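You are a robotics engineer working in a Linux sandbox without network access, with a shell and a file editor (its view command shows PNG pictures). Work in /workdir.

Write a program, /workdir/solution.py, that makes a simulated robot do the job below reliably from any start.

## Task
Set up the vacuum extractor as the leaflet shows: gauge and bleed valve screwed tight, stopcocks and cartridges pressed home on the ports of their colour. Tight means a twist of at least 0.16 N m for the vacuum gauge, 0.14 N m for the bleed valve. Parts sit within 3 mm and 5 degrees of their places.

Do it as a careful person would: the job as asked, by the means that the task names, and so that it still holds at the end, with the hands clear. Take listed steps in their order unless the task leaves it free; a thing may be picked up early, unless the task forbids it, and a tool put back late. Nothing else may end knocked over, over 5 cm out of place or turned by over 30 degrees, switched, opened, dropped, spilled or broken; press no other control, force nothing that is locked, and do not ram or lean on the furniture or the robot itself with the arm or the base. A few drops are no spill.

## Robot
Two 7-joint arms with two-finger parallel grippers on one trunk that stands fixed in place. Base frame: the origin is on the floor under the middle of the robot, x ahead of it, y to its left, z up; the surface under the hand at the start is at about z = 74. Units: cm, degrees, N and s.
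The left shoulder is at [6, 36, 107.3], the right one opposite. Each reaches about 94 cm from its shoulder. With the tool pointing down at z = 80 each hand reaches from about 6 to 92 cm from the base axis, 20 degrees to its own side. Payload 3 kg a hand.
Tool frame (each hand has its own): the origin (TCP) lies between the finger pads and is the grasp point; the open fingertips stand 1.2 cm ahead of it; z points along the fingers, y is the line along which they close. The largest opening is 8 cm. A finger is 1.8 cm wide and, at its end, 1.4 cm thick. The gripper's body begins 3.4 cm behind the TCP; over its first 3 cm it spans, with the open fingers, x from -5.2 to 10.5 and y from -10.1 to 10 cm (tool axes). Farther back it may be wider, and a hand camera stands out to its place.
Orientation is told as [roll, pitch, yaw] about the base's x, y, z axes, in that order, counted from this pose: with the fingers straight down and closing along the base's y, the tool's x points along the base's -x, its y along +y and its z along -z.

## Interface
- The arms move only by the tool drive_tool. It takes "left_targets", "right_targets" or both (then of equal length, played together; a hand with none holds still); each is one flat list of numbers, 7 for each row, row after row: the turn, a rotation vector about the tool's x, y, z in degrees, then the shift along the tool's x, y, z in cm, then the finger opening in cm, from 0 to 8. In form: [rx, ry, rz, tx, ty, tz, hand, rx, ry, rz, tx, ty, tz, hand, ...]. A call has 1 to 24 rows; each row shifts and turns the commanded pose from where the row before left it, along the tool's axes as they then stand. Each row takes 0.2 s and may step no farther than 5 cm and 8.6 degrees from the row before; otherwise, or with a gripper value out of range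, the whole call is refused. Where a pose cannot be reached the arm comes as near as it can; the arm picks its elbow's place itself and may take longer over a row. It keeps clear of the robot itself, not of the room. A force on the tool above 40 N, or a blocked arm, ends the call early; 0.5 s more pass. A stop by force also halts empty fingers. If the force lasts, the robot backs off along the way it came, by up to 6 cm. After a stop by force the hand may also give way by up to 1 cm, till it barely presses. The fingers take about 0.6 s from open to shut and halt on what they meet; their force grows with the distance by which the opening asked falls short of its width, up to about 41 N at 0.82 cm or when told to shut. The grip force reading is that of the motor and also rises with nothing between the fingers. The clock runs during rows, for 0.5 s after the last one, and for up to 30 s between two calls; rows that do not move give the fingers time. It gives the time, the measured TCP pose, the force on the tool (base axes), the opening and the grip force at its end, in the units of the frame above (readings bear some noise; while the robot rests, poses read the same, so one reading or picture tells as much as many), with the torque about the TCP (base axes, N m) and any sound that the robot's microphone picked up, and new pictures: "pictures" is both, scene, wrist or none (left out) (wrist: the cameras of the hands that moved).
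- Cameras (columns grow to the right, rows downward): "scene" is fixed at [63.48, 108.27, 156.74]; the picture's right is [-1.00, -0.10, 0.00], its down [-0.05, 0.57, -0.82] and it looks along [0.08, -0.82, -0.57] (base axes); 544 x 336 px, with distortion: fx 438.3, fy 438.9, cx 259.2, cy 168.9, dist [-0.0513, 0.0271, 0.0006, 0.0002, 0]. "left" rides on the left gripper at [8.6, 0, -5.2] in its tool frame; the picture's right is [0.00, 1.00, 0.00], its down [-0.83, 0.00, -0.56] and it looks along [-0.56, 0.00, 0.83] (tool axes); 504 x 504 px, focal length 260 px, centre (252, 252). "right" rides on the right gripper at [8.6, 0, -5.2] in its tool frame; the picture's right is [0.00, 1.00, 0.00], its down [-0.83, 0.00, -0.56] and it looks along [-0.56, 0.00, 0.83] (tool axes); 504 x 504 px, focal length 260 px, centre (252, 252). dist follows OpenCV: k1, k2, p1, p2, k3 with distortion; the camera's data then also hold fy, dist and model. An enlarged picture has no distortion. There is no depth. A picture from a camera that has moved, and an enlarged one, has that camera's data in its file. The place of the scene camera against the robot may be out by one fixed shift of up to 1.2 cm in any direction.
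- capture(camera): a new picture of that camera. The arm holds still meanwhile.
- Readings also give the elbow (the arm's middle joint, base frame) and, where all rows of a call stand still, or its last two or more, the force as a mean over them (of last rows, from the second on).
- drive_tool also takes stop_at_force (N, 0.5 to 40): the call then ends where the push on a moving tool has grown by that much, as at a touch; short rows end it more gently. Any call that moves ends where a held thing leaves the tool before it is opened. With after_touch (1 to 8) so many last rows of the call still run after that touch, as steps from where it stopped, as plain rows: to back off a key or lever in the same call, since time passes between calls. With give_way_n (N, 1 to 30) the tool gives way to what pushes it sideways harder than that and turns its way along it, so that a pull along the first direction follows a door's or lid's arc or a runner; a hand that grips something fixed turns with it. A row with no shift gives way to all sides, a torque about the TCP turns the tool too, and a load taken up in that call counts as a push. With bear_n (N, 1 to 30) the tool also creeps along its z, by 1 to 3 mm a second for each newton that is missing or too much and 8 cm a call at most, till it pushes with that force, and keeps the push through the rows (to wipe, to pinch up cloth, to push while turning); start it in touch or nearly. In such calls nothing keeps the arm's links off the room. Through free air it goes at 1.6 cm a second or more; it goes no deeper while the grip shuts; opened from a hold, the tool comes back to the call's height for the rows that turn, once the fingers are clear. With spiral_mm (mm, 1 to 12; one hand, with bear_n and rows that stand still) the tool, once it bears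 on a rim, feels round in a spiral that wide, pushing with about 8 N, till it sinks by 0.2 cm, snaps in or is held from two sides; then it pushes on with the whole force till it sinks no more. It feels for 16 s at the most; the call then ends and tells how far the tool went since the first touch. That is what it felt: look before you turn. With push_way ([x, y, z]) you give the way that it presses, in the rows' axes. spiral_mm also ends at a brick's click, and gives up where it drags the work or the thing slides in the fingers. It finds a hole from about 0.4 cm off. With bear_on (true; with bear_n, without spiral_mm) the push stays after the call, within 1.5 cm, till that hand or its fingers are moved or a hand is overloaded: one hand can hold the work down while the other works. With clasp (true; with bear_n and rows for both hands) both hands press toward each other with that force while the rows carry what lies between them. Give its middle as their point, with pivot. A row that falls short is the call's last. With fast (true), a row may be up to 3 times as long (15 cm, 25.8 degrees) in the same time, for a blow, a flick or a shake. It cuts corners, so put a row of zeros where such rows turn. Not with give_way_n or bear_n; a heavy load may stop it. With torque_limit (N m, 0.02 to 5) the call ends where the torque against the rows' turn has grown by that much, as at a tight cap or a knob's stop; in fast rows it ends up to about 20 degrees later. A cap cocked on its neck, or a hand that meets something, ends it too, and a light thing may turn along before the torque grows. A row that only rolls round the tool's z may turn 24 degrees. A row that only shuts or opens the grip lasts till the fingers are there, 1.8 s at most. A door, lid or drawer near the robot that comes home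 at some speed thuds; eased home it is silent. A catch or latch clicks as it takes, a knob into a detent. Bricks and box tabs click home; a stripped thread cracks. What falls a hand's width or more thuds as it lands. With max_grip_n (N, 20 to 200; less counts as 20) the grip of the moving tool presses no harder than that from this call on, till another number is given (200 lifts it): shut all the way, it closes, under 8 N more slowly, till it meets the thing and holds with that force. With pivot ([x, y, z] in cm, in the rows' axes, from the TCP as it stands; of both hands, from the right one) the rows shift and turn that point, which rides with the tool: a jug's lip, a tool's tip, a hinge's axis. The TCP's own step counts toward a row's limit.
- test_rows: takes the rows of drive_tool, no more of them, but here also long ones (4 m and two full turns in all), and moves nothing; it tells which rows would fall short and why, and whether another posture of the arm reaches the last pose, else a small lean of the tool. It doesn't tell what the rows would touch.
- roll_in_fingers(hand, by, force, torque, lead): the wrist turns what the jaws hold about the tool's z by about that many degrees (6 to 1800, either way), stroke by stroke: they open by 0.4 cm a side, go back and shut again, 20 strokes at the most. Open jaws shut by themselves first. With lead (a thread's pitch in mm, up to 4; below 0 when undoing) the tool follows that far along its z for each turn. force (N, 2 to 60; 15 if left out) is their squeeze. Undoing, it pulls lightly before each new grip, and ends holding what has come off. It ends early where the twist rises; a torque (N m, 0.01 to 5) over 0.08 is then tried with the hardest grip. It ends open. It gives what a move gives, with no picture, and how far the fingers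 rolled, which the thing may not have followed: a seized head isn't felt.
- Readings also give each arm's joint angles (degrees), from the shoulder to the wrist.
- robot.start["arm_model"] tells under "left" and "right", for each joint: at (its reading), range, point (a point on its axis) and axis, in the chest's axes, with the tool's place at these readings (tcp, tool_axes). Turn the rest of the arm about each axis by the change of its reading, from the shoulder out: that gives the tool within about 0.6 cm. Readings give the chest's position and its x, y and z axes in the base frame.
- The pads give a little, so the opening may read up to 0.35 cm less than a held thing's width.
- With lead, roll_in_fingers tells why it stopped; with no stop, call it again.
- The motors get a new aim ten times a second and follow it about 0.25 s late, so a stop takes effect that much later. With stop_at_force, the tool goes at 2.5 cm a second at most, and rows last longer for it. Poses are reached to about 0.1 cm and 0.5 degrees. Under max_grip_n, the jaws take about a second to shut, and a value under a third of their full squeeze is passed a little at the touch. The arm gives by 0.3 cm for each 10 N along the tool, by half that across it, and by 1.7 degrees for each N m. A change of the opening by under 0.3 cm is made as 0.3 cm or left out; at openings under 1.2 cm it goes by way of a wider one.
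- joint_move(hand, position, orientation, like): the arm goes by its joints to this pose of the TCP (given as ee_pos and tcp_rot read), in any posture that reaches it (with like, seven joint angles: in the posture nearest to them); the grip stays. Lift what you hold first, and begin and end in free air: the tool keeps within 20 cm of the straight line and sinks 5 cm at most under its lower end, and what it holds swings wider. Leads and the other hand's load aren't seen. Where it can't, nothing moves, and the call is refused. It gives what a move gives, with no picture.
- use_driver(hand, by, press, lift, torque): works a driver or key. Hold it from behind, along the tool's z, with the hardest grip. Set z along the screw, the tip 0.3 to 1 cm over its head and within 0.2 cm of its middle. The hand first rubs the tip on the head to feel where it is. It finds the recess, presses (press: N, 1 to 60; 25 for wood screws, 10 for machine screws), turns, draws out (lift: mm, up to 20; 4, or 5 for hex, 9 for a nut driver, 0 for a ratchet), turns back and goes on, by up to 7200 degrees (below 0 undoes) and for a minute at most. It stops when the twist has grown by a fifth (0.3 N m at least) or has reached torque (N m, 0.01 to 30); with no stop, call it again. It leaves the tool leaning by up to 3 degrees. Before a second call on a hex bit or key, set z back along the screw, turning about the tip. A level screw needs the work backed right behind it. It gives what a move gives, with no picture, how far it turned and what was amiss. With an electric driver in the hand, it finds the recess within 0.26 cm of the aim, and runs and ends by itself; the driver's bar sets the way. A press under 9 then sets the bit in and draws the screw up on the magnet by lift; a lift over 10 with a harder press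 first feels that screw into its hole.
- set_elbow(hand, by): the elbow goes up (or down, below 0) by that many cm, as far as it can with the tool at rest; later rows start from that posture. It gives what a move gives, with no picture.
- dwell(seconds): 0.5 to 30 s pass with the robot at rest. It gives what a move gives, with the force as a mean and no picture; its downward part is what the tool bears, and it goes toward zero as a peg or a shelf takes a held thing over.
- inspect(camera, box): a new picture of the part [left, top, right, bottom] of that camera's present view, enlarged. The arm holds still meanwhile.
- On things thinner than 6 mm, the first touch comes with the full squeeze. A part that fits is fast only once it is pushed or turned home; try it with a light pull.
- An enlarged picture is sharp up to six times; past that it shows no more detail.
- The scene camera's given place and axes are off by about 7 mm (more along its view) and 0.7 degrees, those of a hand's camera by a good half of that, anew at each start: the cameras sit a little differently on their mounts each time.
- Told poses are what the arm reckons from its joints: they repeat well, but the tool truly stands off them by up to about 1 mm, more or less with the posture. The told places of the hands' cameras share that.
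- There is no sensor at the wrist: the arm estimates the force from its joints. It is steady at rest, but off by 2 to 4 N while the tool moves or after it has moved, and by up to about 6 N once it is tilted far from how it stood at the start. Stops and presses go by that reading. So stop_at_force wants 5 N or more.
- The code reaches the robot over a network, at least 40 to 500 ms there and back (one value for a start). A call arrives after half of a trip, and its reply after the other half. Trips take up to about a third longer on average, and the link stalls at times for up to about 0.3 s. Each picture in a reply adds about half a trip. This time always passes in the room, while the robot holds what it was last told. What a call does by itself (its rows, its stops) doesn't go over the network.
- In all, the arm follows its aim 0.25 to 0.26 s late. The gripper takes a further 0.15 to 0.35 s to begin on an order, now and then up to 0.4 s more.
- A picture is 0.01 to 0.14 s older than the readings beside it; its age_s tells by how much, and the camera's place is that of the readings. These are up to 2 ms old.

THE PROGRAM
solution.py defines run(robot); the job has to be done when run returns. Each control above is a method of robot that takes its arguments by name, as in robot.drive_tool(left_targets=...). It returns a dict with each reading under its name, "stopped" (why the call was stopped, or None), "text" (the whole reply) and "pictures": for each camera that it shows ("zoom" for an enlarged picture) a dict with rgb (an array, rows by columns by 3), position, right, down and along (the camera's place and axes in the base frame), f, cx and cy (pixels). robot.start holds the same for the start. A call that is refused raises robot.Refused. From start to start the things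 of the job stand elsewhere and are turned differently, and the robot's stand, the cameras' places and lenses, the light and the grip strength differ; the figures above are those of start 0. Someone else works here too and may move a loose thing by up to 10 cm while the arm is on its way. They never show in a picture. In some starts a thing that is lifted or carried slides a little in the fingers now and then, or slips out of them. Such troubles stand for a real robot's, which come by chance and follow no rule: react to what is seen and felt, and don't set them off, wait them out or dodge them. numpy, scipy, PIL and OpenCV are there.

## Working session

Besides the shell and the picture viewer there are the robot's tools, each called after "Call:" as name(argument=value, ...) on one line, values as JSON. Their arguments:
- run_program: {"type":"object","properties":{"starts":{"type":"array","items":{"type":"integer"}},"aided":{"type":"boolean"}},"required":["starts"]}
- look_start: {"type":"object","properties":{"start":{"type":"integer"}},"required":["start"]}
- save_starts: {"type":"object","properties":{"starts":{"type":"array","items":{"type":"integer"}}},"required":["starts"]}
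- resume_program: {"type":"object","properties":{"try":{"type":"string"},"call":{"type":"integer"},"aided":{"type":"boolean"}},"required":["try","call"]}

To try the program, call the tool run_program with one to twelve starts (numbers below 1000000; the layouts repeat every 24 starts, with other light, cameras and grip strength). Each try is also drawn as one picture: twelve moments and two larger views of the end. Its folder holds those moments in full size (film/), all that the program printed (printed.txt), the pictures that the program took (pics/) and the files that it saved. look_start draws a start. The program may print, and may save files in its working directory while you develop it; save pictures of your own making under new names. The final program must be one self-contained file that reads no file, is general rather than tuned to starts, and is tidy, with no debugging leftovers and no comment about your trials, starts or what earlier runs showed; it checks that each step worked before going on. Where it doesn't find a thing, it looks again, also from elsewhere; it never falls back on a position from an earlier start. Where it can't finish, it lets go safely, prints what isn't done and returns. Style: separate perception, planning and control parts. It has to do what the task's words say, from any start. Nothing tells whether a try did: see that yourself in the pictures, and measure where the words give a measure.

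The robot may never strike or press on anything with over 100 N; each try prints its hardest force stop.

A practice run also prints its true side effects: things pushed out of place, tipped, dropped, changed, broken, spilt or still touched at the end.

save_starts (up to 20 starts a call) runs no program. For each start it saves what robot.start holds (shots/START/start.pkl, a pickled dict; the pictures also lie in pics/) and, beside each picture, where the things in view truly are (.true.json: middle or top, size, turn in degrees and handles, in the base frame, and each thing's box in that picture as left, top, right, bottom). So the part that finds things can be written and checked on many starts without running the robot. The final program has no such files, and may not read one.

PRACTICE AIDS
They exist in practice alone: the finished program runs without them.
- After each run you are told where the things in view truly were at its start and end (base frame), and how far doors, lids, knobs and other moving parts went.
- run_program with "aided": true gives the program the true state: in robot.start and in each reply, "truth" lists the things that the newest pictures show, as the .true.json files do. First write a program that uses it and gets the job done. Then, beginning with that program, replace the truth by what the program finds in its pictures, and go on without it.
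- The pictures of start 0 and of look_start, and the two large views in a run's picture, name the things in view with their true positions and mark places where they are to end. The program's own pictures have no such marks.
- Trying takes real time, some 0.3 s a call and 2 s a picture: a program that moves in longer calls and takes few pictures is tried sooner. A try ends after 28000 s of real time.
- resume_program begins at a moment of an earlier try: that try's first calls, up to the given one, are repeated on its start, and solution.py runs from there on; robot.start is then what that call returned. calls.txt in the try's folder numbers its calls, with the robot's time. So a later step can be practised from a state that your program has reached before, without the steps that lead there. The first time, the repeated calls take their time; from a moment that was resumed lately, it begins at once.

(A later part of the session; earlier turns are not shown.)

```bash
cd /workdir && cat src/3_planning.py src/4_control.py
```

```text
# ======================================================================
# Planning
# ======================================================================

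SIGN = {"left": 1, "right": -1}
OTHER = {"left": "right", "right": "left"}
# The hand that handles each part.
SIDE = {"tank": "left", "rack": "left", "tube": "left", "gauge": "left", "valve": "left",
        "lid": "right", "stopcock": "right", "cartridge": "right"}
SHOULDER = {side: np.array([6, 36 * sign, 107.3]) for side, sign in SIGN.items()}


def split(tool, side):
    """A tool's orientation as a lean (rotation vector) after a yaw, counted within the wrist's range."""
    axis = np.cross((0, 0, -1), tool[:3, 2])
    lean = axis * (180 - tilt_of(tool)) / max(np.linalg.norm(axis), 1e-9)
    middle = -85 * SIGN[side]
    return np.r_[lean, middle + wrap(yaw_of(turn(*-lean) @ tool @ FINGERS_DOWN) - middle)]


def between(start, goal, side, step, angle=8.0):
    """Tool poses along the straight way, without the start."""
    begin, end = (np.r_[pose[:3, 3], split(pose, side)] for pose in (start, goal))
    span = end - begin
    count = int(np.ceil(max(np.linalg.norm(span[:3]) / step, (np.linalg.norm(span[3:6]) + abs(span[6])) / angle, 1)))
    return [frame(*values[:3]) @ turn(*values[3:6]) @ tool_at((0, 0, 0), values[6])
            for values in np.linspace(begin, end, count + 1)[1:]]


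def route(start, goal, side, body, things, floor, margin=1.5):
    """Tool poses from start to goal that carry the body's points (tool frame) over the floor and the things."""
    poses = [start] + between(start, goal, side, 3.0)
    clouds = [apply(pose, body) for pose in poses]
    needed = np.array([pose[2, 3] + max(lift_over(points, things, margin), floor - points[:, 2].min())
                       for pose, points in zip(poses, clouds)])
    needed = np.max([needed, np.r_[needed[1:], 0], np.r_[0, needed[:-1]]], axis=0)
    heights = np.minimum(np.maximum.accumulate(needed), np.maximum.accumulate(needed[::-1])[::-1])
    poses = [raised(pose, height - pose[2, 3]) for pose, height in zip(poses, heights)]
    return [poses[0], *poses, poses[-1], goal, goal]


def short_of(tool, distance):
    """The tool pose drawn back as nearly upward as it can go without a finger brushing what lies between them."""
    way = np.eye(3)[2] - tool[2, 1] * tool[:3, 1]
    return moved(tool, distance * way / np.linalg.norm(way))


def lift_over(points, things, margin):
    """How far the points must rise to pass over the things."""
    lift = 0
    for thing in things:
        level = inv(upright(thing.pose))
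        corners, local = apply(level @ thing.pose, thing.shape.corners), apply(level, points)
        low, high = corners.min(0) - margin, corners.max(0) + margin
        over = ((local > low) & (local < high))[:, :2].all(1)
        if over.any():
            lift = max(lift, high[2] - local[over, 2].min())
    return lift


def wrist_points(tool, side):
    """The wrist's middle, and the end of the forearm, which stands off it toward the shoulder."""
    wrist = apply(tool, (0, 0, -20.7))
    aside = np.cross(tool[:3, 2], np.cross(SHOULDER[side] - wrist, tool[:3, 2]))
    return np.array([wrist, wrist + 8.8 * aside / np.linalg.norm(aside)])


def forearm_points(tool, side):
    """The middles of balls round the wrist and the forearm, which has a side plate toward the other arm."""
    wrist, end = wrist_points(tool, side)
    back = SHOULDER[side] + (0, 0, 15) - end
    inner = SIGN[side] * np.cross(back, tool[:3, 2])
    back, inner = (vector / np.linalg.norm(vector) for vector in (back, inner))
    return np.array([wrist, end, end + 6.5 * inner, end + 5.5 * inner + 9 * back, end + 3 * inner + 18 * back])


def reach_margin(tool, side):
    """How much farther the arm could stretch; below 0 where the pose is beyond the arm or the wrist."""
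    wrist, forearm = wrist_points(tool, side) - SHOULDER[side]
    roll = SIGN[side] * (split(tool, side)[3] - bearing(wrist))
    most_lean = min(69, 47 + abs(wrap(bearing(tool[:, 2]) - bearing(wrist))) / 2)
    return min(71.9 - np.linalg.norm(forearm), (roll + 195) / 3, (80 - roll) / 3, (most_lean - 180 + tilt_of(tool)) / 3)


def within_reach(tool, side):
    """The tool pose, drawn level toward the shoulder if it lies too far out for the arm."""
    while np.linalg.norm(wrist_points(tool, side)[1] - SHOULDER[side]) > 71.4:
        inward = (SHOULDER[side] - tool[:3, 3]) * (1, 1, 0)
        tool = moved(tool, 0.5 * inward / np.linalg.norm(inward))
    return tool


def clearance(points, things, enough=3.0, from_above=True):
    """The least distance, up to enough, of the points from the bench and the things."""
    least = min(enough, points[:, 2].min() - BENCH)
    columns = np.ascontiguousarray(points.T)
    for thing in things:
        pose = thing.pose
        corners = apply(pose, thing.shape.corners)
        (x0, y0, _), (x1, y1, z1), (x, y, z) = corners.min(0) - least, corners.max(0) + least, columns
        near = points[(x > x0) & (x < x1) & (y > y0) & (y < y1) & (z < z1)]
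        if len(near) and least > -0.5:
            least = min(least, thing.shape.distance(apply(inv(pose), near), from_above and pose[2, 2] > 0.98))
    return least


@lru_cache
def hand_points(opening):
    """The gripper's skin, closely spaced near the fingers."""
    fine, coarse = hand_shape(opening).skin(0.5), hand_shape(opening).skin(1.5)
    return np.vstack([fine[fine[:, 2] > -5], coarse[coarse[:, 2] <= -5]])


def pose_cost(tool, side, opening, things, rise=8):
    """How ill suited a tool pose is, with the way up from it; infinite where it is no option."""
    margin = min(reach_margin(tool, side), reach_margin(raised(tool, rise), side))
    if margin < 0.8:
        return np.inf
    hand = apply(tool, hand_points(opening))
    room = min(clearance(hand, things, 1.0), (BACK + 0.3 * (hand[:, 2] - BENCH) - hand[:, 0]).min())
    if room < 0.12 or (cramp := 6.8 - clearance(forearm_points(tool, side), things, 6.8)) > 1.6:
        return np.inf
    return 1 / room + 6 * cramp + 2 * max(0, 3.5 - margin) + abs(split(tool, side)[3] + 60 * SIGN[side]) / 200


def feasible(options):
    """Of tuples that begin with a cost, those where it is finite; the cheapest first."""
    return sorted((option for option in options if option[0] < np.inf), key=first)


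def cheapest(options):
    """Of tuples that begin with a cost, the feasible one with the least; else an infinite cost and None."""
    return next(iter(feasible(options)), (np.inf, None))


# For each part: the height of the TCP over its foot, the yaws of the hand against it, and whether it may lean.
# A stopcock turns between the pads unless they meet a pair of its six flats.
ANY_YAW = range(0, 360, 10)
GRIPS = {"rack": (9.4, (90, 270), False), "lid": (4.72, (90, 270), False),
         "tube": (9.55, ANY_YAW, True), "gauge": (3.1, ANY_YAW, False), "valve": (3.25, ANY_YAW, False),
         "stopcock": (4.12, range(0, 360, 60), False), "cartridge": (5.8, ANY_YAW, True)}
LONG = ("rack", "lid")
# These sit alike however they are turned about their axis.
ROUND = ("tube", "valve", "cartridge")


def plan_place(kind, grip, seat, side, things):
    """The cost and the tool pose that put a part, held at grip (in the tool frame), into a seat.

    In a holder a part may stand turned in any way, but a lever is best turned to the front.
    """
    spins = ANY_YAW if kind in ROUND or seat.base.kind in STOCK else (0,)
    options = []
    for spin in spins:
        tool = seat.pose @ turn(0, 0, spin) @ inv(grip)
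        askew = abs(wrap(spin)) if SHAPES[kind].lever else 0
        options.append((pose_cost(tool, side, OPENING[kind], things) + askew / 60, tool))
    return cheapest(options)


def mishaps(part, hold):
    """A cost for a hold that is like those that have failed on the part."""
    return 4 * sum(distance < 1 and angle < 25 for distance, angle in (apart(hold, bad) for bad in part.bad_holds))


def pick_options(part, side, things):
    """The cost and the tool pose, in the part's frame, of each way to take a standing part; the best first."""
    height, yaws, may_lean = GRIPS[part.kind]
    options = []
    for lean, yaw in itertools.product((0, 10, -10, 20, -20, 30, -30) if may_lean else (0,), yaws):
        hold = tool_at((0, 0, height), yaw, lean)
        cost = pose_cost(part.pose @ hold, side, OPENING[part.kind], things)
        options.append((cost + max(lean, -1.5 * lean) / 5 + mishaps(part, hold), hold))
    return feasible(options)


def plan_pick(part, seat, side, things):
    """The tool pose, in the part's frame, from which to take it: if possible one that also serves at the seat."""
    options, placing = pick_options(part, side, things), {}
    if not options:
        raise Trouble(f"no room or reach to take the {part}")
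    least, best = np.inf, options[0][1]
    for cost, hold in options:
        if cost > least:
            break
        key = (hold[2] if part.kind in ROUND else hold).round(3).tobytes()
        if key not in placing:
            placing[key] = plan_place(part.kind, inv(hold), seat, side, things)[0]
        if cost + placing[key] < least:
            least, best = cost + placing[key], hold
    return best


def corner_first(mouth, side):
    """Poses that lead a long part into the tank along two walls, first with the corner nearest the shoulder."""
    mirror = np.diag([-SIGN[side], -1, 1, 1])
    corner = frame(11.4, 3.5, 0)
    stages = ((-0.3, -0.3, 0.6, -7, 3), (-0.3, -0.3, -0.45, -7, 3), (0.22, -0.3, -0.45, -7, 3),
              (0.22, -0.3, -0.45, -7, 0), (0.22, 0.2, -0.45, -7, 0), (0.22, 0.2, -0.45, 0, 0),
              (0.22, 0.2, -0.6, 0, 0), (0, 0, -1.0, 0, 0))
    return [mouth @ mirror @ frame(x, y, z) @ corner @ turn(roll, pitch, 0) @ inv(corner) @ mirror
            for x, y, z, roll, pitch in stages]


def tank_grip(tank_pose, lean=0, tilt=0):
    """The tool pose that takes the tank by the middle of its front wall, leaning along it and tilted across it."""
    return tank_pose @ frame(0, -3.9, TANK_RIM - 0.8) @ turn(tilt, 0, 0) @ tool_at((0, 0, 0), 0, lean)


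def plan_tank_grip(tank_pose, things):
    """The lean and the tilt, as slight as may be, with which the hand gets at the tank; None if it cannot."""
    return cheapest((pose_cost(tank_grip(tank_pose, lean, tilt), SIDE["tank"], OPENING["tank"], things)
                     + abs(lean) / 3 + tilt, (lean, tilt))
                    for lean in (0, -7, -14, 7, 14) for tilt in range(0, 31, 3))[1]


def outline_gap(tank_pose, points):
    """The least level distance of the points from the tank's outline."""
    out = np.abs(apply(inv(tank_pose), points)[:, :2]) - (12.2, 4.2)
    return np.linalg.norm(np.maximum(out, 0), axis=1).min(initial=np.inf)


def room_needed(part, side, things):
    """For each way to take a part, the points of the hand that lie low enough to meet the closed tank."""
    hand = hand_shape(OPENING[part.kind]).skin(1.0)
    clouds = [apply(part.pose @ hold, hand) for _, hold in pick_options(part, side, things)
              if part.kind != "stopcock" or abs(hold[1, 1]) > 0.99]
    return [points[points[:, 2] < BENCH + TANK_RIM + 1.5] for points in clouds]


def plan_tank(tank, things):
    """A place near the tank's own where both hands reach its ports and that leaves room at the small parts."""
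    start = upright(tank.pose)
    others = np.vstack([thing.points(1.0) for thing in things])
    needs = [room_needed(part, SIDE[part.kind], [thing for thing in things if thing is not part])
             for part in things if part.kind in ("gauge", "valve", "stopcock")]

    def effort(place):
        margin = min(reach_margin(tool_at(apply(place, (x, 0, 22)), -60 * SIGN[side]), side)
                     for side, x in (("right", PORTS[0]), ("left", BOSSES["valve"])))
        distance, angle = apart(start, place)
        return 15 * max(0, 2.8 - margin) + (distance > 0) * 8 + distance + angle / 10

    def hindrance(place):
        for options in needs:
            free = sum(outline_gap(place, points) > 0.8 for points in options)
            if free < len(options) / 5:
                return np.inf
        if place is start:
            return 0
        if outline_gap(place, others) < 1.8:
            return np.inf
        way = between(tank_grip(start), tank_grip(place), "left", 1.5)
        return 3 * max(lift_over(apply(tool, base), things, 1.2) for tool in way)

    base = apply(inv(tank_grip(np.eye(4))), Shape().rectangle(12.2, 4.2, 0).points)
    places = [start] + [frame(x, y, start[2, 3], yaw) for x in range(58, 80) for y in range(-6, 17)
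                        for yaw in range(-110, -60, 10)]
    best, least = start, np.inf
    for cost, place in feasible(zip(map(effort, places), places)):
        if cost > least:
            break
        cost += hindrance(place)
        if cost < least:
            best, least = place, cost
    return best


def plan_views(points, side, things):
    """Two tool poses, well apart, from which the hand's camera sees most of the points."""
    middle, hand = points.mean(0), hand_shape(3.0)
    inward = (SHOULDER[side] - middle) * (1, 1, 0) / np.linalg.norm((SHOULDER[side] - middle)[:2])
    options = []
    for yaw, back, pitch in itertools.product(range(0, 360, 30), (0, 6, 12, 18), (0, -20, 20)):
        tool = tool_at(middle + back * inward + (0, 0, 13), yaw, pitch)
        tool = raised(tool, lift_over(apply(tool, hand_points(3.0)), things, 2))
        if reach_margin(tool, side) > 1.5:
            camera = tool @ MOUNT
            local = apply(inv(camera), points)
            seen = (np.abs(local[:, :2]) < 0.85 * local[:, 2:]).all(1)
            seen &= ~hidden(points, camera[:3, 3], [(hand, tool), *screens_of(things)], 0.3)
            options.append((np.linalg.norm(local.mean(0)) / 100 + abs(pitch) / 600 - seen.mean(), tool))
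    if not options:
        raise Trouble("no camera gets near enough")
    best = cheapest(options)[1]
    second = cheapest(option for option in options if apart(option[1] @ MOUNT, best @ MOUNT)[0] > 11)[1]
    return [best] if second is None else [best, second]


# The heights on a fallen part's axis at which the pads may close.
STATIONS = {"tube": (8.4, 6.5, 9.3, 4, 1), "gauge": (2.85, 1.95), "valve": (2.85, 1.85),
            "stopcock": (3.0, 2.4, 1.75, 1.1), "cartridge": (5.9, 3.7, 1.6), "rack": (8.6, 9.4, 7.6)}
# The hand's pitches at the bench; beyond them its body meets the bench before the fingers.
PITCHES = (0, 15, 27, 40, 52, -15, -27)


def has_fallen_over(part):
    """Tells whether a part has to be stood up before it can be taken by its usual grip."""
    return part.carrier is None and part.kind in STATIONS and (part.kind not in LONG or tilt_of(part.pose) > 40)


def between_pads(points, margin):
    """The middle and the width, along the tool's y, of those points (tool frame) that closing fingers meet."""
    met = points[(np.abs(points[:, [0, 2]] - (0, 0.3)) < 0.9 + margin).all(1), 1]
    return ((met.max() + met.min()) / 2, np.ptp(met)) if len(met) else (0, 0)


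def fallen_options(part, side, things, attitudes, shifts):
    """Cost, tool pose and opening of each way to take a fallen part, with the hand in one of the attitudes.

    Where the hand is shifted along its closing line, one finger sweeps the part toward the other.
    """
    skin, stations, options = part.points(0.25), STATIONS[part.kind], []
    for station, attitude, aside in itertools.product(stations, attitudes, (0, 0.55, -0.55)):
        point = apply(part.pose, (0, 0, station))
        tool = off_bench(moved(attitude, point) @ frame(aside, 0, -0.2), 2.0)
        middle, width = between_pads(apply(inv(tool), skin), 0.15)
        for shift in shifts if width > 0 and reach_margin(tool, side) > -2 else ():
            opening = np.ceil(4 * width + 8 * abs(shift) + 2.4) / 4
            shifted = off_bench(tool @ frame(0, middle + shift), min(opening, 8))
            x, _, z = apply(inv(shifted), point)
            if opening <= 8 and abs(x) < 0.85 and z < 1.0:
                cost = pose_cost(shifted, side, opening, [*things, part], 5) + mishaps(part, inv(part.pose) @ shifted)
                options.append((cost + abs(aside) + abs(shift) + abs(station - stations[0]) / 4, shifted, opening))
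    return feasible(options)


def off_bench(tool, opening):
    """The tool pose, raised if need be until the hand clears the bench."""
    return raised(tool, max(0, BENCH + 0.15 - tool[2, 3] - (hand_points(opening) @ tool[2, :3]).min()))


def settled_grips(part):
    """The ways (tool frame) in which a part just picked off the bench may have settled between the pads."""
    square = turn(0, 0, -((bearing(part.local[:, 2]) + 90) % 180 - 90)) @ part.local
    grips = [part.local, turn(0, -25, 0) @ square, turn(0, 25, 0) @ square]
    grips += [square @ turn(0, 0, spin) for spin in (range(-30, 31, 15) if part.shape.lever else (0,))]
    return [frame(0, -between_pads(apply(grip, part.shape.skin(0.25)), 0)[0]) @ grip for grip in grips]


def plan_stand(kind, grip, slots, side, things):
    """The cost and the slot in which a held part is best stood up."""
    return cheapest((plan_place(kind, grip, slot, side, things)[0], slot) for slot in slots)


def laying_pitch(kind, grip):
    """The hand's pitch for putting a held part on the bench, the TCP's height there, and how ill the part then lies."""
    body = apply(grip, SHAPES[kind].skin())
    options = []
    for pitch in range(-54, 55, 2):
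        tool = tool_at((0, 0, 0), 0, pitch)
        part, hand = (apply(tool, points)[:, 2].min() for points in (body, hand_points(3.0)))
        misfit = abs(tilt_of(tool @ grip) - (90 if kind in TELLTALE else 0)) + abs(pitch) / 50
        options.append((misfit + 40 * max(0, part - hand), pitch, BENCH + max(0.03 - part, 0.15 - hand)))
    return cheapest(options)


def plan_lay(kind, grip, side, things, start):
    """The tool pose that puts a held part on a clear patch away from the start, where its own hand can take it."""
    _, pitch, z = laying_pitch(kind, grip)
    spots = [np.array([x, y * SIGN[SIDE[kind]], z]) for x in range(60, 78, 3) for y in range(-6, 43, 3)]
    spots = [spot for spot in spots if level_distance(frame(*spot), start) > 5]
    spots = feasible((spot[0] / 10 - room_at(spot, things), spot)
                     for spot in spots if reach_margin(tool_at(spot, -60 * SIGN[side]), side) > 3)
    options = []
    for (cost, spot), yaw in itertools.product(spots[:12], range(0, 360, 20)):
        tool = tool_at(spot, yaw, pitch)
        pose = tool @ grip
        if clearance(apply(raised(pose, 1.2), SHAPES[kind].skin(1.0)), things) > 1:
            again = tool if kind in LONG else tool_at(spot + (0, 0, 1), bearing(pose[:, 2]), max(PITCHES))
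            cost += pose_cost(tool, side, 8.0, things) + min(30, pose_cost(again, SIDE[kind], 8.0, things))
            options.append((cost, tool))
    tool = cheapest(options)[1]
    if tool is None:
        raise Trouble(f"no clear patch for the {kind}")
    return tool


def room_at(spot, things):
    """The level distance, up to 14 cm, from a spot to the nearest thing."""
    return min([14, *(np.linalg.norm((thing.points(1.5) - spot)[:, :2], axis=1).min() for thing in things)])


def rescue_searches(part):
    """Side, attitudes and shifts with which to try for a fallen part: the plain ways first, then the awkward ones."""
    sides = sorted(SIGN, key=lambda side: side != SIDE[part.kind])
    around = range(0, 360, 12)
    square = around if abs(part.pose[2, 2]) > 0.97 else bearing(part.pose[:, 2]) + np.array([0, 180])
    for side in sides:
        yield side, [tool_at((0, 0, 0), yaw, pitch) for yaw in square for pitch in PITCHES], (0,)
    for shifts, side in itertools.product(((0,), (-2.8, -1.8, -0.8, 0.8, 1.8, 2.8)), sides):
        outward = bearing(part.pose[:3, 3] - SHOULDER[side])
        leaning = [frame(yaw=outward) @ turn(0, -lean, 0) @ tool_at((0, 0, 0), yaw)
                   for lean in (8, 15, 24) for yaw in around]
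        yield side, leaning + [tool_at((0, 0, 0), yaw, pitch) for yaw in around for pitch in PITCHES], shifts


def plan_rescue(part, slots, things):
    """Side, tool pose and opening with which to take a fallen part: to stand it up, or else to lay it down better."""
    for side, attitudes, shifts in rescue_searches(part):
        standing_up, laying = [], []
        for cost, tool, opening in fallen_options(part, side, things, attitudes, shifts)[:80]:
            grip = inv(tool) @ part.pose
            sideways, askew, along = grip[:3, 2]
            # To guide the part into a slot, the camera has to see it from the side, not along its axis.
            if along < -0.35 and sideways < 0.3 and abs(askew) < 0.15 and len(feasible(standing_up)) < 5:
                standing_up.append((cost + plan_stand(part.kind, grip, slots, side, things)[0], tool, opening))
            laying.append((cost + laying_pitch(part.kind, grip)[0] / 5 + 10 * abs(askew), tool, opening))
        if options := feasible(standing_up) or feasible(laying):
            return side, *options[0][1:]
    raise Trouble(f"the {part} lies where no hand can take it")


# ======================================================================
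# Control
# ======================================================================

class Arm:
    """One arm with its gripper and camera."""

    def __init__(self, robot, side, readings):
        self.robot, self.side, self.readings = robot, side, readings
        # The opening asked for, the opening at the last grasp, what is held, and the sounds so far.
        self.jaws, self.width, self.load, self.heard = 8.0, 0.0, [], ""
        self.correction = np.eye(4)

    def read(self, name):
        return np.array(self.readings[f"{self.side}_{name}"], float)

    @property
    def pose(self):
        pose = frame(*self.read("ee_pos"))
        pose[:3, :3] = Rotation.from_euler("xyz", self.read("tcp_rot"), degrees=True).as_matrix()
        return pose @ FINGERS_DOWN

    @property
    def opening(self):
        return float(self.read("opening"))

    def call(self, control, **arguments):
        """Gives the reason why the call was stopped, or None."""
        try:
            reply = getattr(self.robot, control)(**arguments)
        except self.robot.Refused as refusal:
            raise Trouble(f"the {self.side} arm refused: {refusal}") from refusal
        self.readings.update(reply)
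        self.heard += str(reply.get("heard", ""))
        return reply["stopped"]

    def drive(self, rows, **options):
        """Plays the rows; tells whether they were stopped."""
        for start in range(0, len(rows), 24):
            targets = [float(value) for row in rows[start:start + 24] for value in (*row, self.jaws)]
            stopped = self.call("drive_tool", **{f"{self.side}_targets": targets}, **options)
            if self.load and self.opening < self.width - 0.3:
                raise Trouble(f"the {self.load[0]} slipped in the fingers")
            if stopped:
                return True
        return False

    def feel(self, *goals, step=4.0, **options):
        """Moves through the poses; tells whether something stopped the hand."""
        poses = [self.pose]
        for goal in goals:
            poses += between(poses[-1], goal, self.side, step)
        steps = [inv(before) @ after for before, after in zip(poses, poses[1:])]
        return self.drive([np.r_[rotvec(one), one[:3, 3]] for one in steps], **options)

    def move(self, *goals, **options):
        if self.feel(*goals, **options):
            raise Trouble(f"the {self.side} hand met something on its way")

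    def rise(self, height, step=1.5):
        self.move(*[raised(self.pose, height)] * 2, step=step)

    def grip(self, opening):
        self.jaws = float(np.clip(opening, 0, 8))
        self.drive([np.zeros(6)] * 6)

    def grasp(self, thing, narrowest, widest):
        self.grip(0)
        if not narrowest < self.opening < widest:
            raise Trouble(f"the fingers did not close on the {thing} as they should")
        self.width = self.opening
        thing.put(thing.pose, self)

    def still_holds(self):
        """Shuts the fingers anew on the load; tells whether it is still between them."""
        if not self.load:
            return False
        self.width = 0.0
        self.grip(0)
        self.width = self.opening
        return self.width > 0.3

    def screw(self, torque):
        """Turns what the fingers hold clockwise, stroke by stroke; tells whether the twist reached the torque."""
        for _ in range(5):
            stopped = self.call("roll_in_fingers", hand=self.side, by=1080, force=15, torque=torque, lead=1.0)
            self.jaws = min(8.0, self.opening)
            if stopped:
                return "rose to the torque" in stopped
        return False

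    def snug(self, torque):
        """A last, slow stroke with the hardest grip, which takes a screwed part up to its stop."""
        opening, degree = self.jaws, np.r_[0, 0, 1.0, 0, 0, 0]
        self.drive([-8 * degree] * 2)
        self.grip(0)
        self.drive([0.6 * degree] * 24, torque_limit=torque)
        self.grip(opening)

    def look(self, points=None, screens=()):
        """A picture of the hand's camera, enlarged round the points."""
        box = [0, 0, 504, 504]
        if points is not None:
            local = apply(inv(self.pose @ MOUNT @ self.correction), points)
            pixels = np.clip(252 + 260 * local[:, :2] / np.maximum(local[:, 2:], 1), 0, 504)
            half = np.clip(np.ptp(pixels, axis=0).max() / 2 + 10, 42, 252)
            middle = np.clip((pixels.min(0) + pixels.max(0)) / 2, half, 504 - half)
            box = [int(value) for value in (*middle - half, *middle + half)]
        picture = self.robot.inspect(camera=self.side, box=box)["pictures"]["zoom"]
        return View(picture, self.correction, [(hand_shape(self.opening), self.pose), *screens])
```

```bash
cd /workdir && sed -n 1,330p src/5_job.py
```

```text
# ======================================================================
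# The job
# ======================================================================

class Workplace:
    """The two arms and the things known to be round them."""

    def __init__(self, robot):
        readings = dict(robot.start)
        self.arms = {side: Arm(robot, side, readings) for side in SIGN}
        self.things = []

    def every(self, kind):
        return [thing for thing in self.things if thing.kind == kind]

    def the(self, kind):
        return self.every(kind)[0]

    def others(self, *things):
        left_out = [part for thing in things for part in thing.family]
        return [thing for thing in self.things if thing not in left_out and not thing.lost]

    def travel(self, arm, goal):
        for other in self.arms.values():
            if other is not arm:
                self.park(other)
        self.follow_route(arm, within_reach(goal, arm.side))

    def park(self, arm):
        rest = tool_at((52, 42 * SIGN[arm.side], 110), -30 * SIGN[arm.side])
        if apart(arm.pose, rest)[0] > 2:
            self.follow_route(arm, rest)

    def follow_route(self, arm, goal):
        body = np.vstack([hand_shape(max(arm.jaws, arm.opening)).skin(1.2)]
                         + [apply(part.local, part.shape.skin(1.0)) for part in arm.load])
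        floor = BENCH + (TANK_RIM + 1.5 if level_distance(arm.pose, goal) > 5 else 0)
        arm.move(*route(arm.pose, goal, arm.side, body, self.others(*arm.load), floor))


# What stands on each side of the bench; the first thing serves to calibrate that side's camera.
STANDS = {"left": ("rack", "tank", "tube holder", "fitting holder"),
          "right": ("lid", "stopcock holder", "cartridge holder")}
# The agreement from which one picture is enough to tell where a thing stands.
SURE = {"tank": 0.42, "rack": 0.62, "lid": 0.68, "tube holder": 0.45, "fitting holder": 0.5,
        "stopcock holder": 0.64, "cartridge holder": 0.6}


class Scout(Workplace):
    """Moves the hand cameras about to find and measure things."""

    def view(self, arm, thing, points=None):
        return arm.look(points, screens_of(self.others(thing)))

    def search(self, arm, things, middle, spans):
        """Looks for standing things round a place, from one viewpoint after another."""
        if any(part.kind in LONG for part in arm.load):
            arm = self.arms[OTHER[arm.side]]
        sightings, sign = {thing: [] for thing in things}, SIGN[arm.side]
        known = self.others(*things, *arm.load)
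        x, y = np.clip(middle[0] - 2, 55, 71), sign * np.clip(sign * middle[1], 6, 45)
        for dx, dy, yaw in ((0, 0, 0), (-4, 7, -50), (-7, -3, 35), (-8, 4, -120)):
            self.travel(arm, tool_at((x + dx, y + sign * dy, 109), sign * yaw, 15))
            view = arm.look(None, screens_of(arm.load))
            for thing, earlier in list(sightings.items()):
                found = [(mark, pose) for mark, pose in search_bench(view, thing.whole, middle, spans)
                         if clearance(apply(standing(pose), thing.shape.skin(1.0)) + (0, 0, 0.5), known) > -0.4]
                mark, pose = found[0] if found else (0, thing.pose)
                if mark > SURE[thing.kind] or any(mark > 0.3 and apart(pose, seen)[0] < 1.5 for seen in earlier):
                    thing.pose = standing(facing_like(pose, thing.pose))
                    del sightings[thing]
                earlier.append(pose)
            if not sightings:
                return
        raise Trouble(f"the {next(iter(sightings))} is not to be found")

    def survey(self, arm):
        """Calibrates the arm's camera on one thing, then finds the other things on its side."""
        landmark, *things = (Thing(kind, frame(yaw=-90)) for kind in STANDS[arm.side])
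        for thing in things:
            for kind, place in STOCK.get(thing.kind, ()):
                Thing(kind, thing.pose @ frame(*place), thing)
        region = (73, 19 * SIGN[arm.side]), (22, 28)
        for _ in range(4):
            self.search(arm, [landmark], *region)
            if self.calibrate(arm, landmark):
                break
        else:
            raise Trouble(f"the {arm.side} camera could not be calibrated")
        self.things.append(landmark)
        self.search(arm, things, *region)
        self.things += [part for thing in things for part in thing.family]

    def calibrate(self, arm, thing):
        groups, poses = [], []
        for height, yaws in ((24, (0, -90, -180)), (16, (-180, -90))):
            groups.append([])
            for yaw in yaws:
                self.travel(arm, tool_at(thing.pose[:3, 3] + (0, 0, height), yaw * SIGN[arm.side]))
                view = arm.look()
                mark, pose = fit_uncalibrated(view, thing.shape, thing.pose)
                if mark < 0.5:
                    return False
                groups[-1].append(view)
                poses.append(pose)
        correction, pose = calibrate(groups, thing.shape, poses)
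        if min(agreement([view], thing.shape, pose) for group in groups for view in group) < 0.5:
            return False
        arm.correction, thing.pose = correction, pose
        return True

    def locate(self, arm, thing):
        """Measures where a thing stands, with all that it bears, near its known place."""
        whole = thing.whole
        view = self.view(arm, thing, apply(thing.pose, whole.corners * (1.1, 1.3, 1)))
        mark, thing.pose = fit_standing(view, whole, thing.pose)
        if thing.kind in STOCK and mark < 0.7:
            # A row of like parts also matches fairly well one slot off.
            shifted = max((fit_standing(view, whole, thing.pose @ frame(x)) for x in (-4.5, 4.5)), key=first)
            if shifted[0] > mark + 0.1:
                mark, thing.pose = shifted
        if thing.kind == "tank" and not thing.load:
            thing.pose = fit([view], feet_shape(), thing.pose, STANDING)
        return mark, view

    def sight(self, arm, thing, viewpoint):
        """Measures a standing thing from a viewpoint, given in its frame; looks farther if it seems to have gone."""
        needed = 0.45 if thing.kind in STOCK else SURE[thing.kind]
        for _ in range(4):
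            self.travel(arm, upright(thing.pose) @ viewpoint)
            before = thing.pose
            mark, view = self.locate(arm, thing)
            if mark < needed:
                thing.pose, needed = before, 0.25
                self.search(arm, [thing], before[:2, 3], (13, 13))
                if apart(before, thing.pose)[0] > 1.5:
                    raise Moved(f"the {thing} has been moved")
            elif apart(before, thing.pose)[0] < 1.2:
                return view
        raise Trouble(f"the {thing} does not keep its place")

    def measure(self, arm, part):
        """Measures from close by where a part rests."""
        view = self.view(arm, part, apply(part.pose, part.shape.corners))
        mark, part.pose = best_fit([view], part.shape, [part.pose], (0.3, 0.3, 0.03, 0.3, 0.3, 2), 0.15)
        return mark, view

    def measure_held(self, arm, part, grips):
        """Measures how a part lies in the fingers, from guesses at that in the tool frame."""
        view = self.view(arm, part, apply(part.pose, part.shape.corners + (0, 0, -0.5)))
        mark, pose = max((fit_held(view, part.shape, arm.pose @ grip, arm.pose) for grip in grips), key=first)
        if mark > 0.3:
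            part.pose = pose
        return mark, view

    def measure_seat(self, arm, seat):
        """Measures from close by where a seat's base lies round its mouth."""
        base, shape, trust = seat.base, seat.base.whole, (0.3, 0.3, 0.02, 0.05, 0.05, 0.2)
        if base.kind in SLOT_RADIUS:
            shape.ring(*seat.spot[:2, 3], base.shape.height, SLOT_RADIUS[base.kind], 48)
            trust = (0.15, 0.15, 0.15, 0.05, 0.05, 0.2)
        mouth = upright(raised(seat.pose, seat.depth))
        view = self.view(arm, base, apply(mouth, Shape().ring(0, 0, 0, 2.5).points))
        mark, base.pose = best_fit([view], shape, [base.pose], trust, 0.15, mouth)
        return mark, view

    def measure_seated(self, arm, part):
        view = self.view(arm, part, apply(part.pose, part.shape.corners))
        rough = candidates([view], part.shape, [part.pose], (0.6, 0.6), 0.06)
        mark, part.pose = best_fit([view], part.shape, [part.pose, *rough], (0.3, 0.3, 0.15, 2, 2, 5), 0.2)
        return mark, view

    def read_colours(self, arm, kind):
        holder = self.the(f"{kind} holder")
        for yaw in (90, 130, 50, 90):
            with suppress(Moved):
                view = self.sight(arm, holder, tool_at((0, -2, 20), yaw, 15))
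                for part in holder.load:
                    part.colour = part_colour(view, part, part.pose)
            if {part.colour for part in self.every(kind)} == set(COLOURS):
                return
        raise Trouble(f"the colours in the {holder} are not clear")

    def read_ports(self, arm):
        """Tells the lid's ends apart by the brass boss; gives the place of each colour's port."""
        lid = self.the("lid")
        for yaw in (0, 40, -40, 0):
            with suppress(Moved):
                view = self.sight(arm, lid, tool_at((0, 0, 19), yaw + np.copysign(90, -yaw_of(lid.pose))))
                brass, black = (view.colours(apply(lid.pose, Shape().ring(x, 0, BOSS_TOP, 0.86).points)).sum()
                                for x in BOSSES.values())
                if black > brass:
                    lid.pose = lid.pose @ turn(0, 0, 180)
                ports = {ring_colour(view, lid.pose, x, LID_TOP, 0.95): x for x in PORTS}
                if set(ports) == set(COLOURS):
                    return ports
        raise Trouble("the colours of the ports are not clear")


# The agreement from which several pictures are enough to tell how a part lies, where that is more than usual.
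LIKELY = {"rack": 0.62, "lid": 0.6, "gauge": 0.52}


class Finder(Scout):
    """Looks for parts that have got lost."""

    def find(self, part, seat):
        """Finds a part in its seat, in a slot near the place where it was lost, or else lying about."""
        found = part.kind in LONG and self.find_long(part)
        places = feasible((level_distance(part.pose, place.pose), place) for place in (seat, *free_slots(part))
                          if not found or apart(part.pose, place.pose)[0] < 1.5)
        found |= any(self.find_perched(part, place) for distance, place in places if distance < 15)
        if not found and (part.fast or part.kind in LONG or not self.find_fallen(part)):
            raise Impasse(f"the {part} is not to be found")
        part.lost = False

    def two_views(self, part, points):
        """Pictures of the points from two sides, by the part's own hand unless they lie far over."""
        own = SIDE[part.kind]
        arm = self.arms[own if SIGN[own] * points[:, 1].mean() > -10 else OTHER[own]]
        views = []
        for tool in plan_views(points, arm.side, self.others(part)):
            self.travel(arm, tool)
            views.append(self.view(arm, part, points))
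        return views

    def find_perched(self, part, seat):
        """Tells whether the part stands in the seat."""
        stand = seat.base.root
        for _ in range(2):
            with suppress(Trouble):
                self.sight(self.arms[SIDE[part.kind]], stand, tool_at((0, -2, stand.whole.height + 14), 90, 15))
                break
        views = self.two_views(part, apply(seat.pose, part.shape.corners))
        mark, pose = fit_perched(views, part, seat.pose)
        sits = apart(pose, seat.pose)[0] < seat.play + 0.15 and tilt_of(pose) < 5
        if mark > 0.3 and sits and colour_fits(views, part, pose):
            part.put(pose, seat.base)
        return part.carrier is seat.base

    def overviews(self, part):
        """Pictures of the bench from above, first round the place where the part was lost."""
        own = SIDE[part.kind]
        for side in (own, OTHER[own]):
            sign = SIGN[side]
            y = np.clip(sign * part.pose[1, 3], 8, 40)
            for x, y, yaw in ((70, y, 0), (67, y, -90), (68, 12, -170), (62, 45, -60)):
                self.travel(self.arms[side], tool_at((x, sign * y, 109), sign * yaw, 15))
                yield self.view(self.arms[side], part)

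    def find_fallen(self, part):
        """Tells whether a small part has been found lying about."""
        things, tried = self.others(part), []
        for overview in self.overviews(part):
            for point in telltales(overview, part, things, 3):
                if all(np.linalg.norm(point - other) > 1.5 for other in tried):
                    tried.append(point)
                    views = self.two_views(part, point + Shape().ring(0, 0, 0, part.shape.height).points)
                    if self.settle_on(part, views, fit_fallen(views, part, point, overview.eye)):
                        return True
        return False

    def find_long(self, part):
        """Tells whether the rack or the lid has been found, upright or askew."""
        overviews = self.overviews(part)
        for pair in zip(overviews, overviews):
            mark, pose = search_bench(pair[0], part.shape, part.pose[:2, 3], (18, 18))[0]
            if mark > SURE[part.kind]:
                part.pose = standing(facing_like(pose, part.pose))
                return True
            marks, poses = zip(*search_askew(pair, part))
            if marks[0] > 0.55:
                views = [*pair, *self.two_views(part, apply(poses[0], part.shape.corners))]
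                if self.settle_on(part, views, fit_askew(views, part.shape, poses[:3])):
                    return True
        return False

    def settle_on(self, part, views, fits):
        """Takes the best of the fits, given as (agreement, pose), that can be the part; tells whether there is one."""
        solid = [thing for thing in self.others(part) if thing is not part.home]
        options = []
        for mark, pose in fits:
            skin = apply(pose, part.shape.skin())
            over_bench = skin[skin[:, 0] >= min(FRONT, np.median(skin[:, 0]))]
            sunk = max(0, -0.12 - clearance(over_bench, solid, from_above=False))
            if part.kind in COLOURED:
                mark += 0.1 * any(part_colour(view, part, pose) == (part.colour or "yellow") for view in views)
            if mark > LIKELY.get(part.kind, 0.44) and sunk < 0.33 and colour_fits(views, part, pose):
                options.append((sunk / 2 - mark, pose))
        if options:
            part.pose = cheapest(options)[1]
        return bool(options)


# The wrist's twist for each thread, which lies above the part's by the friction of the joint.
THREADS = {"gauge": 0.34, "valve": 0.27}
PUSH_FITS = ("stopcock", "cartridge")


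class Handler(Finder):
    """Takes parts up and puts them down."""

    def take(self, arm, part, seat):
        """Grasps a part that stands ready, so that it can go to the seat."""
        hold, stand = plan_pick(part, seat, arm.side, self.others(part)), part.root
        arm.jaws = OPENING[part.kind]
        if tilt_of(stand.pose) < 2 and stand.pose[2, 3] < BENCH + 0.5:
            over = inv(stand.pose) @ part.pose @ hold
            self.sight(arm, stand, raised(over, max(8, 15 - over[2, 3])))
        else:
            self.travel(arm, short_of(part.pose @ hold, 8))
        self.seize(arm, part, hold, WIDTH[part.kind] - 0.45, WIDTH[part.kind] + 0.25)

    def seize(self, arm, part, hold, narrowest, widest):
        """From above a part: measures it once more, then grasps it at the hold, a tool pose in its frame."""
        part.bad_holds.append(hold)
        before = part.pose
        arm.move(*[short_of(before @ hold, 3.5)] * 2)
        mark, view = self.measure(arm, part)
        if mark < 0.3 or not colour_fits([view], part, part.pose):
            raise Trouble(f"the {part} is not in its place")
        spin = yaw_of(inv(before) @ part.pose)
        if abs(spin) > 8 and part.carrier is not None:
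            raise Moved(f"the {part} is turned otherwise than it seemed")
        goal = part.pose @ turn(0, 0, -spin * has_fallen_over(part)) @ hold
        arm.move(short_of(goal, 2.2))
        if arm.feel(goal, step=1, stop_at_force=7) and apart(arm.pose, goal)[0] > 0.25:
            raise Trouble(f"the fingers met the {part} too early")
```

```bash
cd /workdir && sed -n 331,610p src/5_job.py
```

```text
        arm.grasp(part, narrowest, widest)
        part.bad_holds.pop()

    def bring(self, arm, part, seat):
        """Carries the held part to the mouth of a seat."""
        base, stand = seat.base, seat.base.root
        over = raised(seat.pose @ inv(part.local), seat.depth + 2)
        if base.kind not in STOCK:
            self.sight(arm, stand, inv(stand.pose) @ over @ frame(-7 if part.kind in LONG else 0))
        if base.kind in STOCK or part.kind in LONG:
            self.travel(arm, raised(seat.pose @ inv(part.local), seat.depth + 2))
        if self.measure_held(arm, part, [part.local])[0] < (0.5 if part.kind in LONG else 0.3):
            raise Trouble(f"it is not clear how the {part} lies in the fingers")
        if part.kind in LONG:
            way = [pose @ inv(part.local) for pose in corner_first(raised(seat.pose, seat.depth), arm.side)]
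            arm.move(way[0])
            arm.feel(*(tool for tool in way for _ in range(2)), step=0.3, stop_at_force=22)
        else:
            self.measure_seat(arm, seat)
            arm.move(raised(seat.pose @ inv(part.local), seat.depth + 0.5))

    def insert(self, arm, part, seat, grope=False):
        """Lowers the held part into the seat with a light push."""
        goal = seat.pose @ inv(part.local)
        arm.heard = ""
        left = self.push_in(arm, seat, goal)
        if grope and left > seat.play:
            arm.drive([np.zeros(6)] * 2, bear_n=8, spiral_mm=3, push_way=(-arm.pose[2, :3]).tolist())
            left = self.push_in(arm, seat, raised(arm.pose, (goal - arm.pose)[2, 3]))
        if left > seat.play and "snap" not in arm.heard:
            arm.rise(max(1, seat.depth + 1 - left))
            raise Trouble(f"the {part} stopped {left:.1f} cm short of its seat")

    def push_in(self, arm, seat, goal):
        """Moves the hand down toward the goal until it touches; gives the way that is left."""
        arm.feel(raised(goal, -seat.push / 20), step=0.5, stop_at_force=seat.push)
        if (arm.pose - goal)[2, 3] > seat.play - 0.2:
            # The hand backs off after a touch, and a thread that has taken would lift the lid with it.
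            arm.feel(raised(goal, seat.play - 0.35), step=0.2, stop_at_force=seat.push + 6)
        return (arm.pose - goal)[2, 3]

    def deliver(self, arm, part, seat):
        """Gets the held part into a seat; gives the seat, turned as the part is, or None if it does not go in."""
        for attempt in range(4):
            tool = plan_place(part.kind, part.local, seat, arm.side, self.others(part))[1]
            if tool is None:
                break
            met = seat._replace(spot=inv(seat.base.pose) @ tool @ part.local)
            try:
                self.bring(arm, part, met)
                self.insert(arm, part, met, attempt > 0 and part.kind not in LONG)
                return met
            except Trouble as trouble:
                if not arm.still_holds():
                    raise
                print(trouble)
        return None

    def fasten(self, arm, part, seat):
        """Screws or presses the inserted part home, if it is of that kind, and lets go of it."""
        if part.kind in PUSH_FITS:
            for force in (20, 30):
                if "snap" not in arm.heard:
                    arm.feel(raised(arm.pose, -2.4), step=0.15, stop_at_force=force)
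            if "snap" not in arm.heard:
                raise Trouble(f"the {part} did not snap home")
            # The hand backs off after a touch; the lid must not hang from it when the fingers open.
            arm.move(raised(arm.pose, min(0, (seat.pose - part.pose)[2, 3]) - 0.05))
        part.put(seat.pose, seat.base)
        if part.kind not in THREADS:
            arm.grip(OPENING[part.kind])
        elif arm.screw(THREADS[part.kind]):
            arm.snug(THREADS[part.kind] + 0.11)
        else:
            raise Trouble(f"the {part} does not get tight")
        part.fast = part.kind in (*THREADS, *PUSH_FITS)
        arm.rise(4)

    def pick_up(self, part):
        """Takes up a part that has fallen over."""
        side, tool, opening = plan_rescue(part, free_slots(part), self.others(part))
        arm = self.arms[side]
        arm.jaws = opening
        self.travel(arm, short_of(tool, 6))
        self.seize(arm, part, inv(part.pose) @ tool, 0.3, opening)
        arm.rise(4, 1.0)
        self.measure_held(arm, part, settled_grips(part))

    def set_down(self, arm, part):
        """Stands the held part in a free slot of its holder, or else lays it on the bench."""
        slot = plan_stand(part.kind, part.local, free_slots(part), arm.side, self.others(part))[1]
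        if slot is None or self.deliver(arm, part, slot) is None:
            self.travel(arm, raised(plan_lay(part.kind, part.local, arm.side, self.others(part), arm.pose), 3))
            self.lower(arm, part)
        self.abandon(arm, part)

    def lower(self, arm, part):
        """Lowers a part, if it is still held, until it touches what is below."""
        with suppress(Trouble):
            if arm.still_holds():
                arm.feel(raised(arm.pose, BENCH - 0.2 - part.points()[:, 2].min()), step=0.5, stop_at_force=6)

    def abandon(self, arm, part):
        """Opens the fingers and lifts them off a part, whose place is then in doubt."""
        part.put(part.pose, None)
        part.lost = True
        if arm.jaws == 0:
            arm.grip(max(OPENING[part.kind], arm.opening + 0.9))
        arm.feel(*[raised(arm.pose, 4)] * 2, step=1.5)


TRIES = 10


class Fitter(Handler):
    """Carries out single steps, and mends what goes wrong in them."""

    def draw_tank(self):
        """Draws the tank, unless it stands well, to where both hands reach all its ports."""
        arm, tank = self.arms[SIDE["tank"]], self.the("tank")
        place, slant = plan_tank(tank, self.others(tank)), plan_tank_grip(upright(tank.pose), self.others())
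        if slant is None or apart(place, tank.pose)[0] < 1.5:
            return
        arm.jaws, viewpoint = OPENING["tank"], raised(tank_grip(np.eye(4)), 9)
        self.sight(arm, tank, viewpoint)
        try:
            self.carry_tank(arm, tank, place, *slant)
        except Trouble as trouble:
            self.lower(arm, tank)
            self.abandon(arm, tank)
            tank.pose, tank.lost = standing(tank.pose), False
            self.search(arm, [tank], tank.pose[:2, 3], (13, 13))
            raise Moved(trouble) from trouble
        self.sight(arm, tank, viewpoint)

    def carry_tank(self, arm, tank, place, lean, tilt):
        before = upright(tank.pose)
        hold = tank_grip(before, lean, tilt)
        arm.move(*[short_of(hold, 3)] * 2)
        arm.move(hold, step=1, stop_at_force=8)
        if self.locate(arm, tank)[0] < 0.45 - (abs(lean) + tilt) / 200 or apart(before, tank.pose)[0] > 0.8:
            raise Trouble("the tank is not in its place")
        arm.grasp(tank, 0.3, WIDTH["tank"] + 0.25 + tilt / 25)
        # The pads square the wall between them.
        tank.local, arm.width = inv(tank_grip(np.eye(4), lean)), WIDTH["tank"]
        goal = place @ inv(tank.local)
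        arm.move(raised(arm.pose, 0.9), step=0.3)
        body = apply(tank.local, tank.shape.skin(1.0))
        arm.move(*route(raised(hold, 0.9), raised(goal, 0.9), arm.side, body, self.others(tank), BENCH, 1.2), step=1.5)
        arm.move(raised(goal, 0.5))
        arm.move(raised(arm.pose, -0.9), step=0.2)
        tank.put(place, None)
        arm.grip(OPENING["tank"])
        arm.rise(4)

    def install(self, part, base, spot):
        """Fits a part at a spot of its base."""
        seat = Seat(base, spot, *ENTRY[part.kind])
        for attempt in range(TRIES):
            try:
                self.make_ready(part, seat)
                if (attempt > 0 or part.kind in LONG) and self.the("lid").carrier is None:
                    self.draw_tank()
                self.fit(self.arms[SIDE[part.kind]], part, seat)
                return
            except Impasse:
                raise
            except Moved as trouble:
                print(trouble)
            except Trouble as trouble:
                print(trouble)
                self.regroup(part)
        raise Trouble(f"the {part} could not be fitted")

    def make_ready(self, part, seat):
        """Sees to it that the part's place is known and that it stands there, ready to be taken."""
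        for _ in range(5):
            if isinstance(part.carrier, Arm):
                self.set_down(part.carrier, part)
            if part.lost:
                self.find(part, seat)
            if not has_fallen_over(part):
                return
            self.pick_up(part)
        raise Trouble(f"the {part} could not be stood up")

    def fit(self, arm, part, seat):
        seated = part.carrier is seat.base
        if seated and (part.fast or part.kind not in (*THREADS, *PUSH_FITS)):
            return
        self.take(arm, part, seat)
        if seated and part.kind in THREADS:
            self.insert(arm, part, seat)
        else:
            arm.rise(4, 1.0)
            seat = self.deliver(arm, part, seat)
            if seat is None:
                raise Trouble(f"the {part} does not go in")
        self.fasten(arm, part, seat)
        mark = self.measure_seated(arm, part)[0]
        distance, angle = apart(seat.spot, part.local)
        if mark < 0.3 or distance > 0.45 or angle > 5:
            raise Trouble(f"the {part} does not sit as it should")
        part.local = frame(*part.local[:2, 3], seat.spot[2, 3], yaw_of(part.local)) if part.kind in LONG else seat.spot

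    def regroup(self, part):
        """After a mishap: unless the part is still held, draws the hand off it."""
        arm = min(self.arms.values(), key=lambda arm: apart(arm.pose, part.pose)[0])
        if not arm.still_holds():
            self.abandon(arm, part)


class Job(Fitter):
    """The leaflet's steps."""

    def __init__(self, robot):
        super().__init__(robot)
        self.ports = {}
        self.steps = [("finding the things", self.find_things), ("the rack", self.fit_rack),
                      ("the tubes", self.fit_tubes), ("the lid", self.fit_lid),
                      ("the gauge and the bleed valve", self.screw_fittings),
                      ("the stopcocks", self.fit_stopcocks), ("the cartridges", self.fit_cartridges)]

    def find_things(self):
        self.survey(self.arms["right"])
        self.ports = self.read_ports(self.arms["right"])
        for kind in PUSH_FITS:
            self.read_colours(self.arms["right"], kind)
        self.survey(self.arms["left"])

    def fit_rack(self):
        self.install(self.the("rack"), self.the("tank"), frame(0, 0, TANK_FLOOR))

    def fit_tubes(self):
        for tube, x in zip(self.every("tube"), sorted(PORTS, key=abs)):
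            self.install(tube, self.the("rack"), frame(x, 0, RACK_BASE))

    def fit_lid(self):
        self.install(self.the("lid"), self.the("tank"), frame(0, 0, TANK_RIM - LID_UNDERSIDE))

    def screw_fittings(self):
        for kind, x in BOSSES.items():
            self.install(self.the(kind), self.the("lid"), frame(x, 0, BOSS_TOP - STEM))

    def fit_by_colour(self, kind, height):
        for part in sorted(self.every(kind), key=lambda part: self.ports[part.colour]):
            self.install(part, self.the("lid"), frame(self.ports[part.colour], 0, height))

    def fit_stopcocks(self):
        self.fit_by_colour("stopcock", STOPCOCK_FOOT)

    def fit_cartridges(self):
        self.fit_by_colour("cartridge", CARTRIDGE_FOOT)

    def leave(self):
        """Puts down what is still held and takes the hands away."""
        for arm in self.arms.values():
            for part in list(arm.load):
                try:
                    self.set_down(arm, part)
                except Trouble:
                    self.lower(arm, part)
                    self.abandon(arm, part)
            with suppress(Trouble):
                self.park(arm)


def run(robot):
    job = Job(robot)
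    for index, (_, step) in enumerate(job.steps):
        try:
            step()
        except Exception as trouble:
            print(f"{trouble}; not done: " + ", ".join(name for name, _ in job.steps[index:]))
            break
    job.leave()
```

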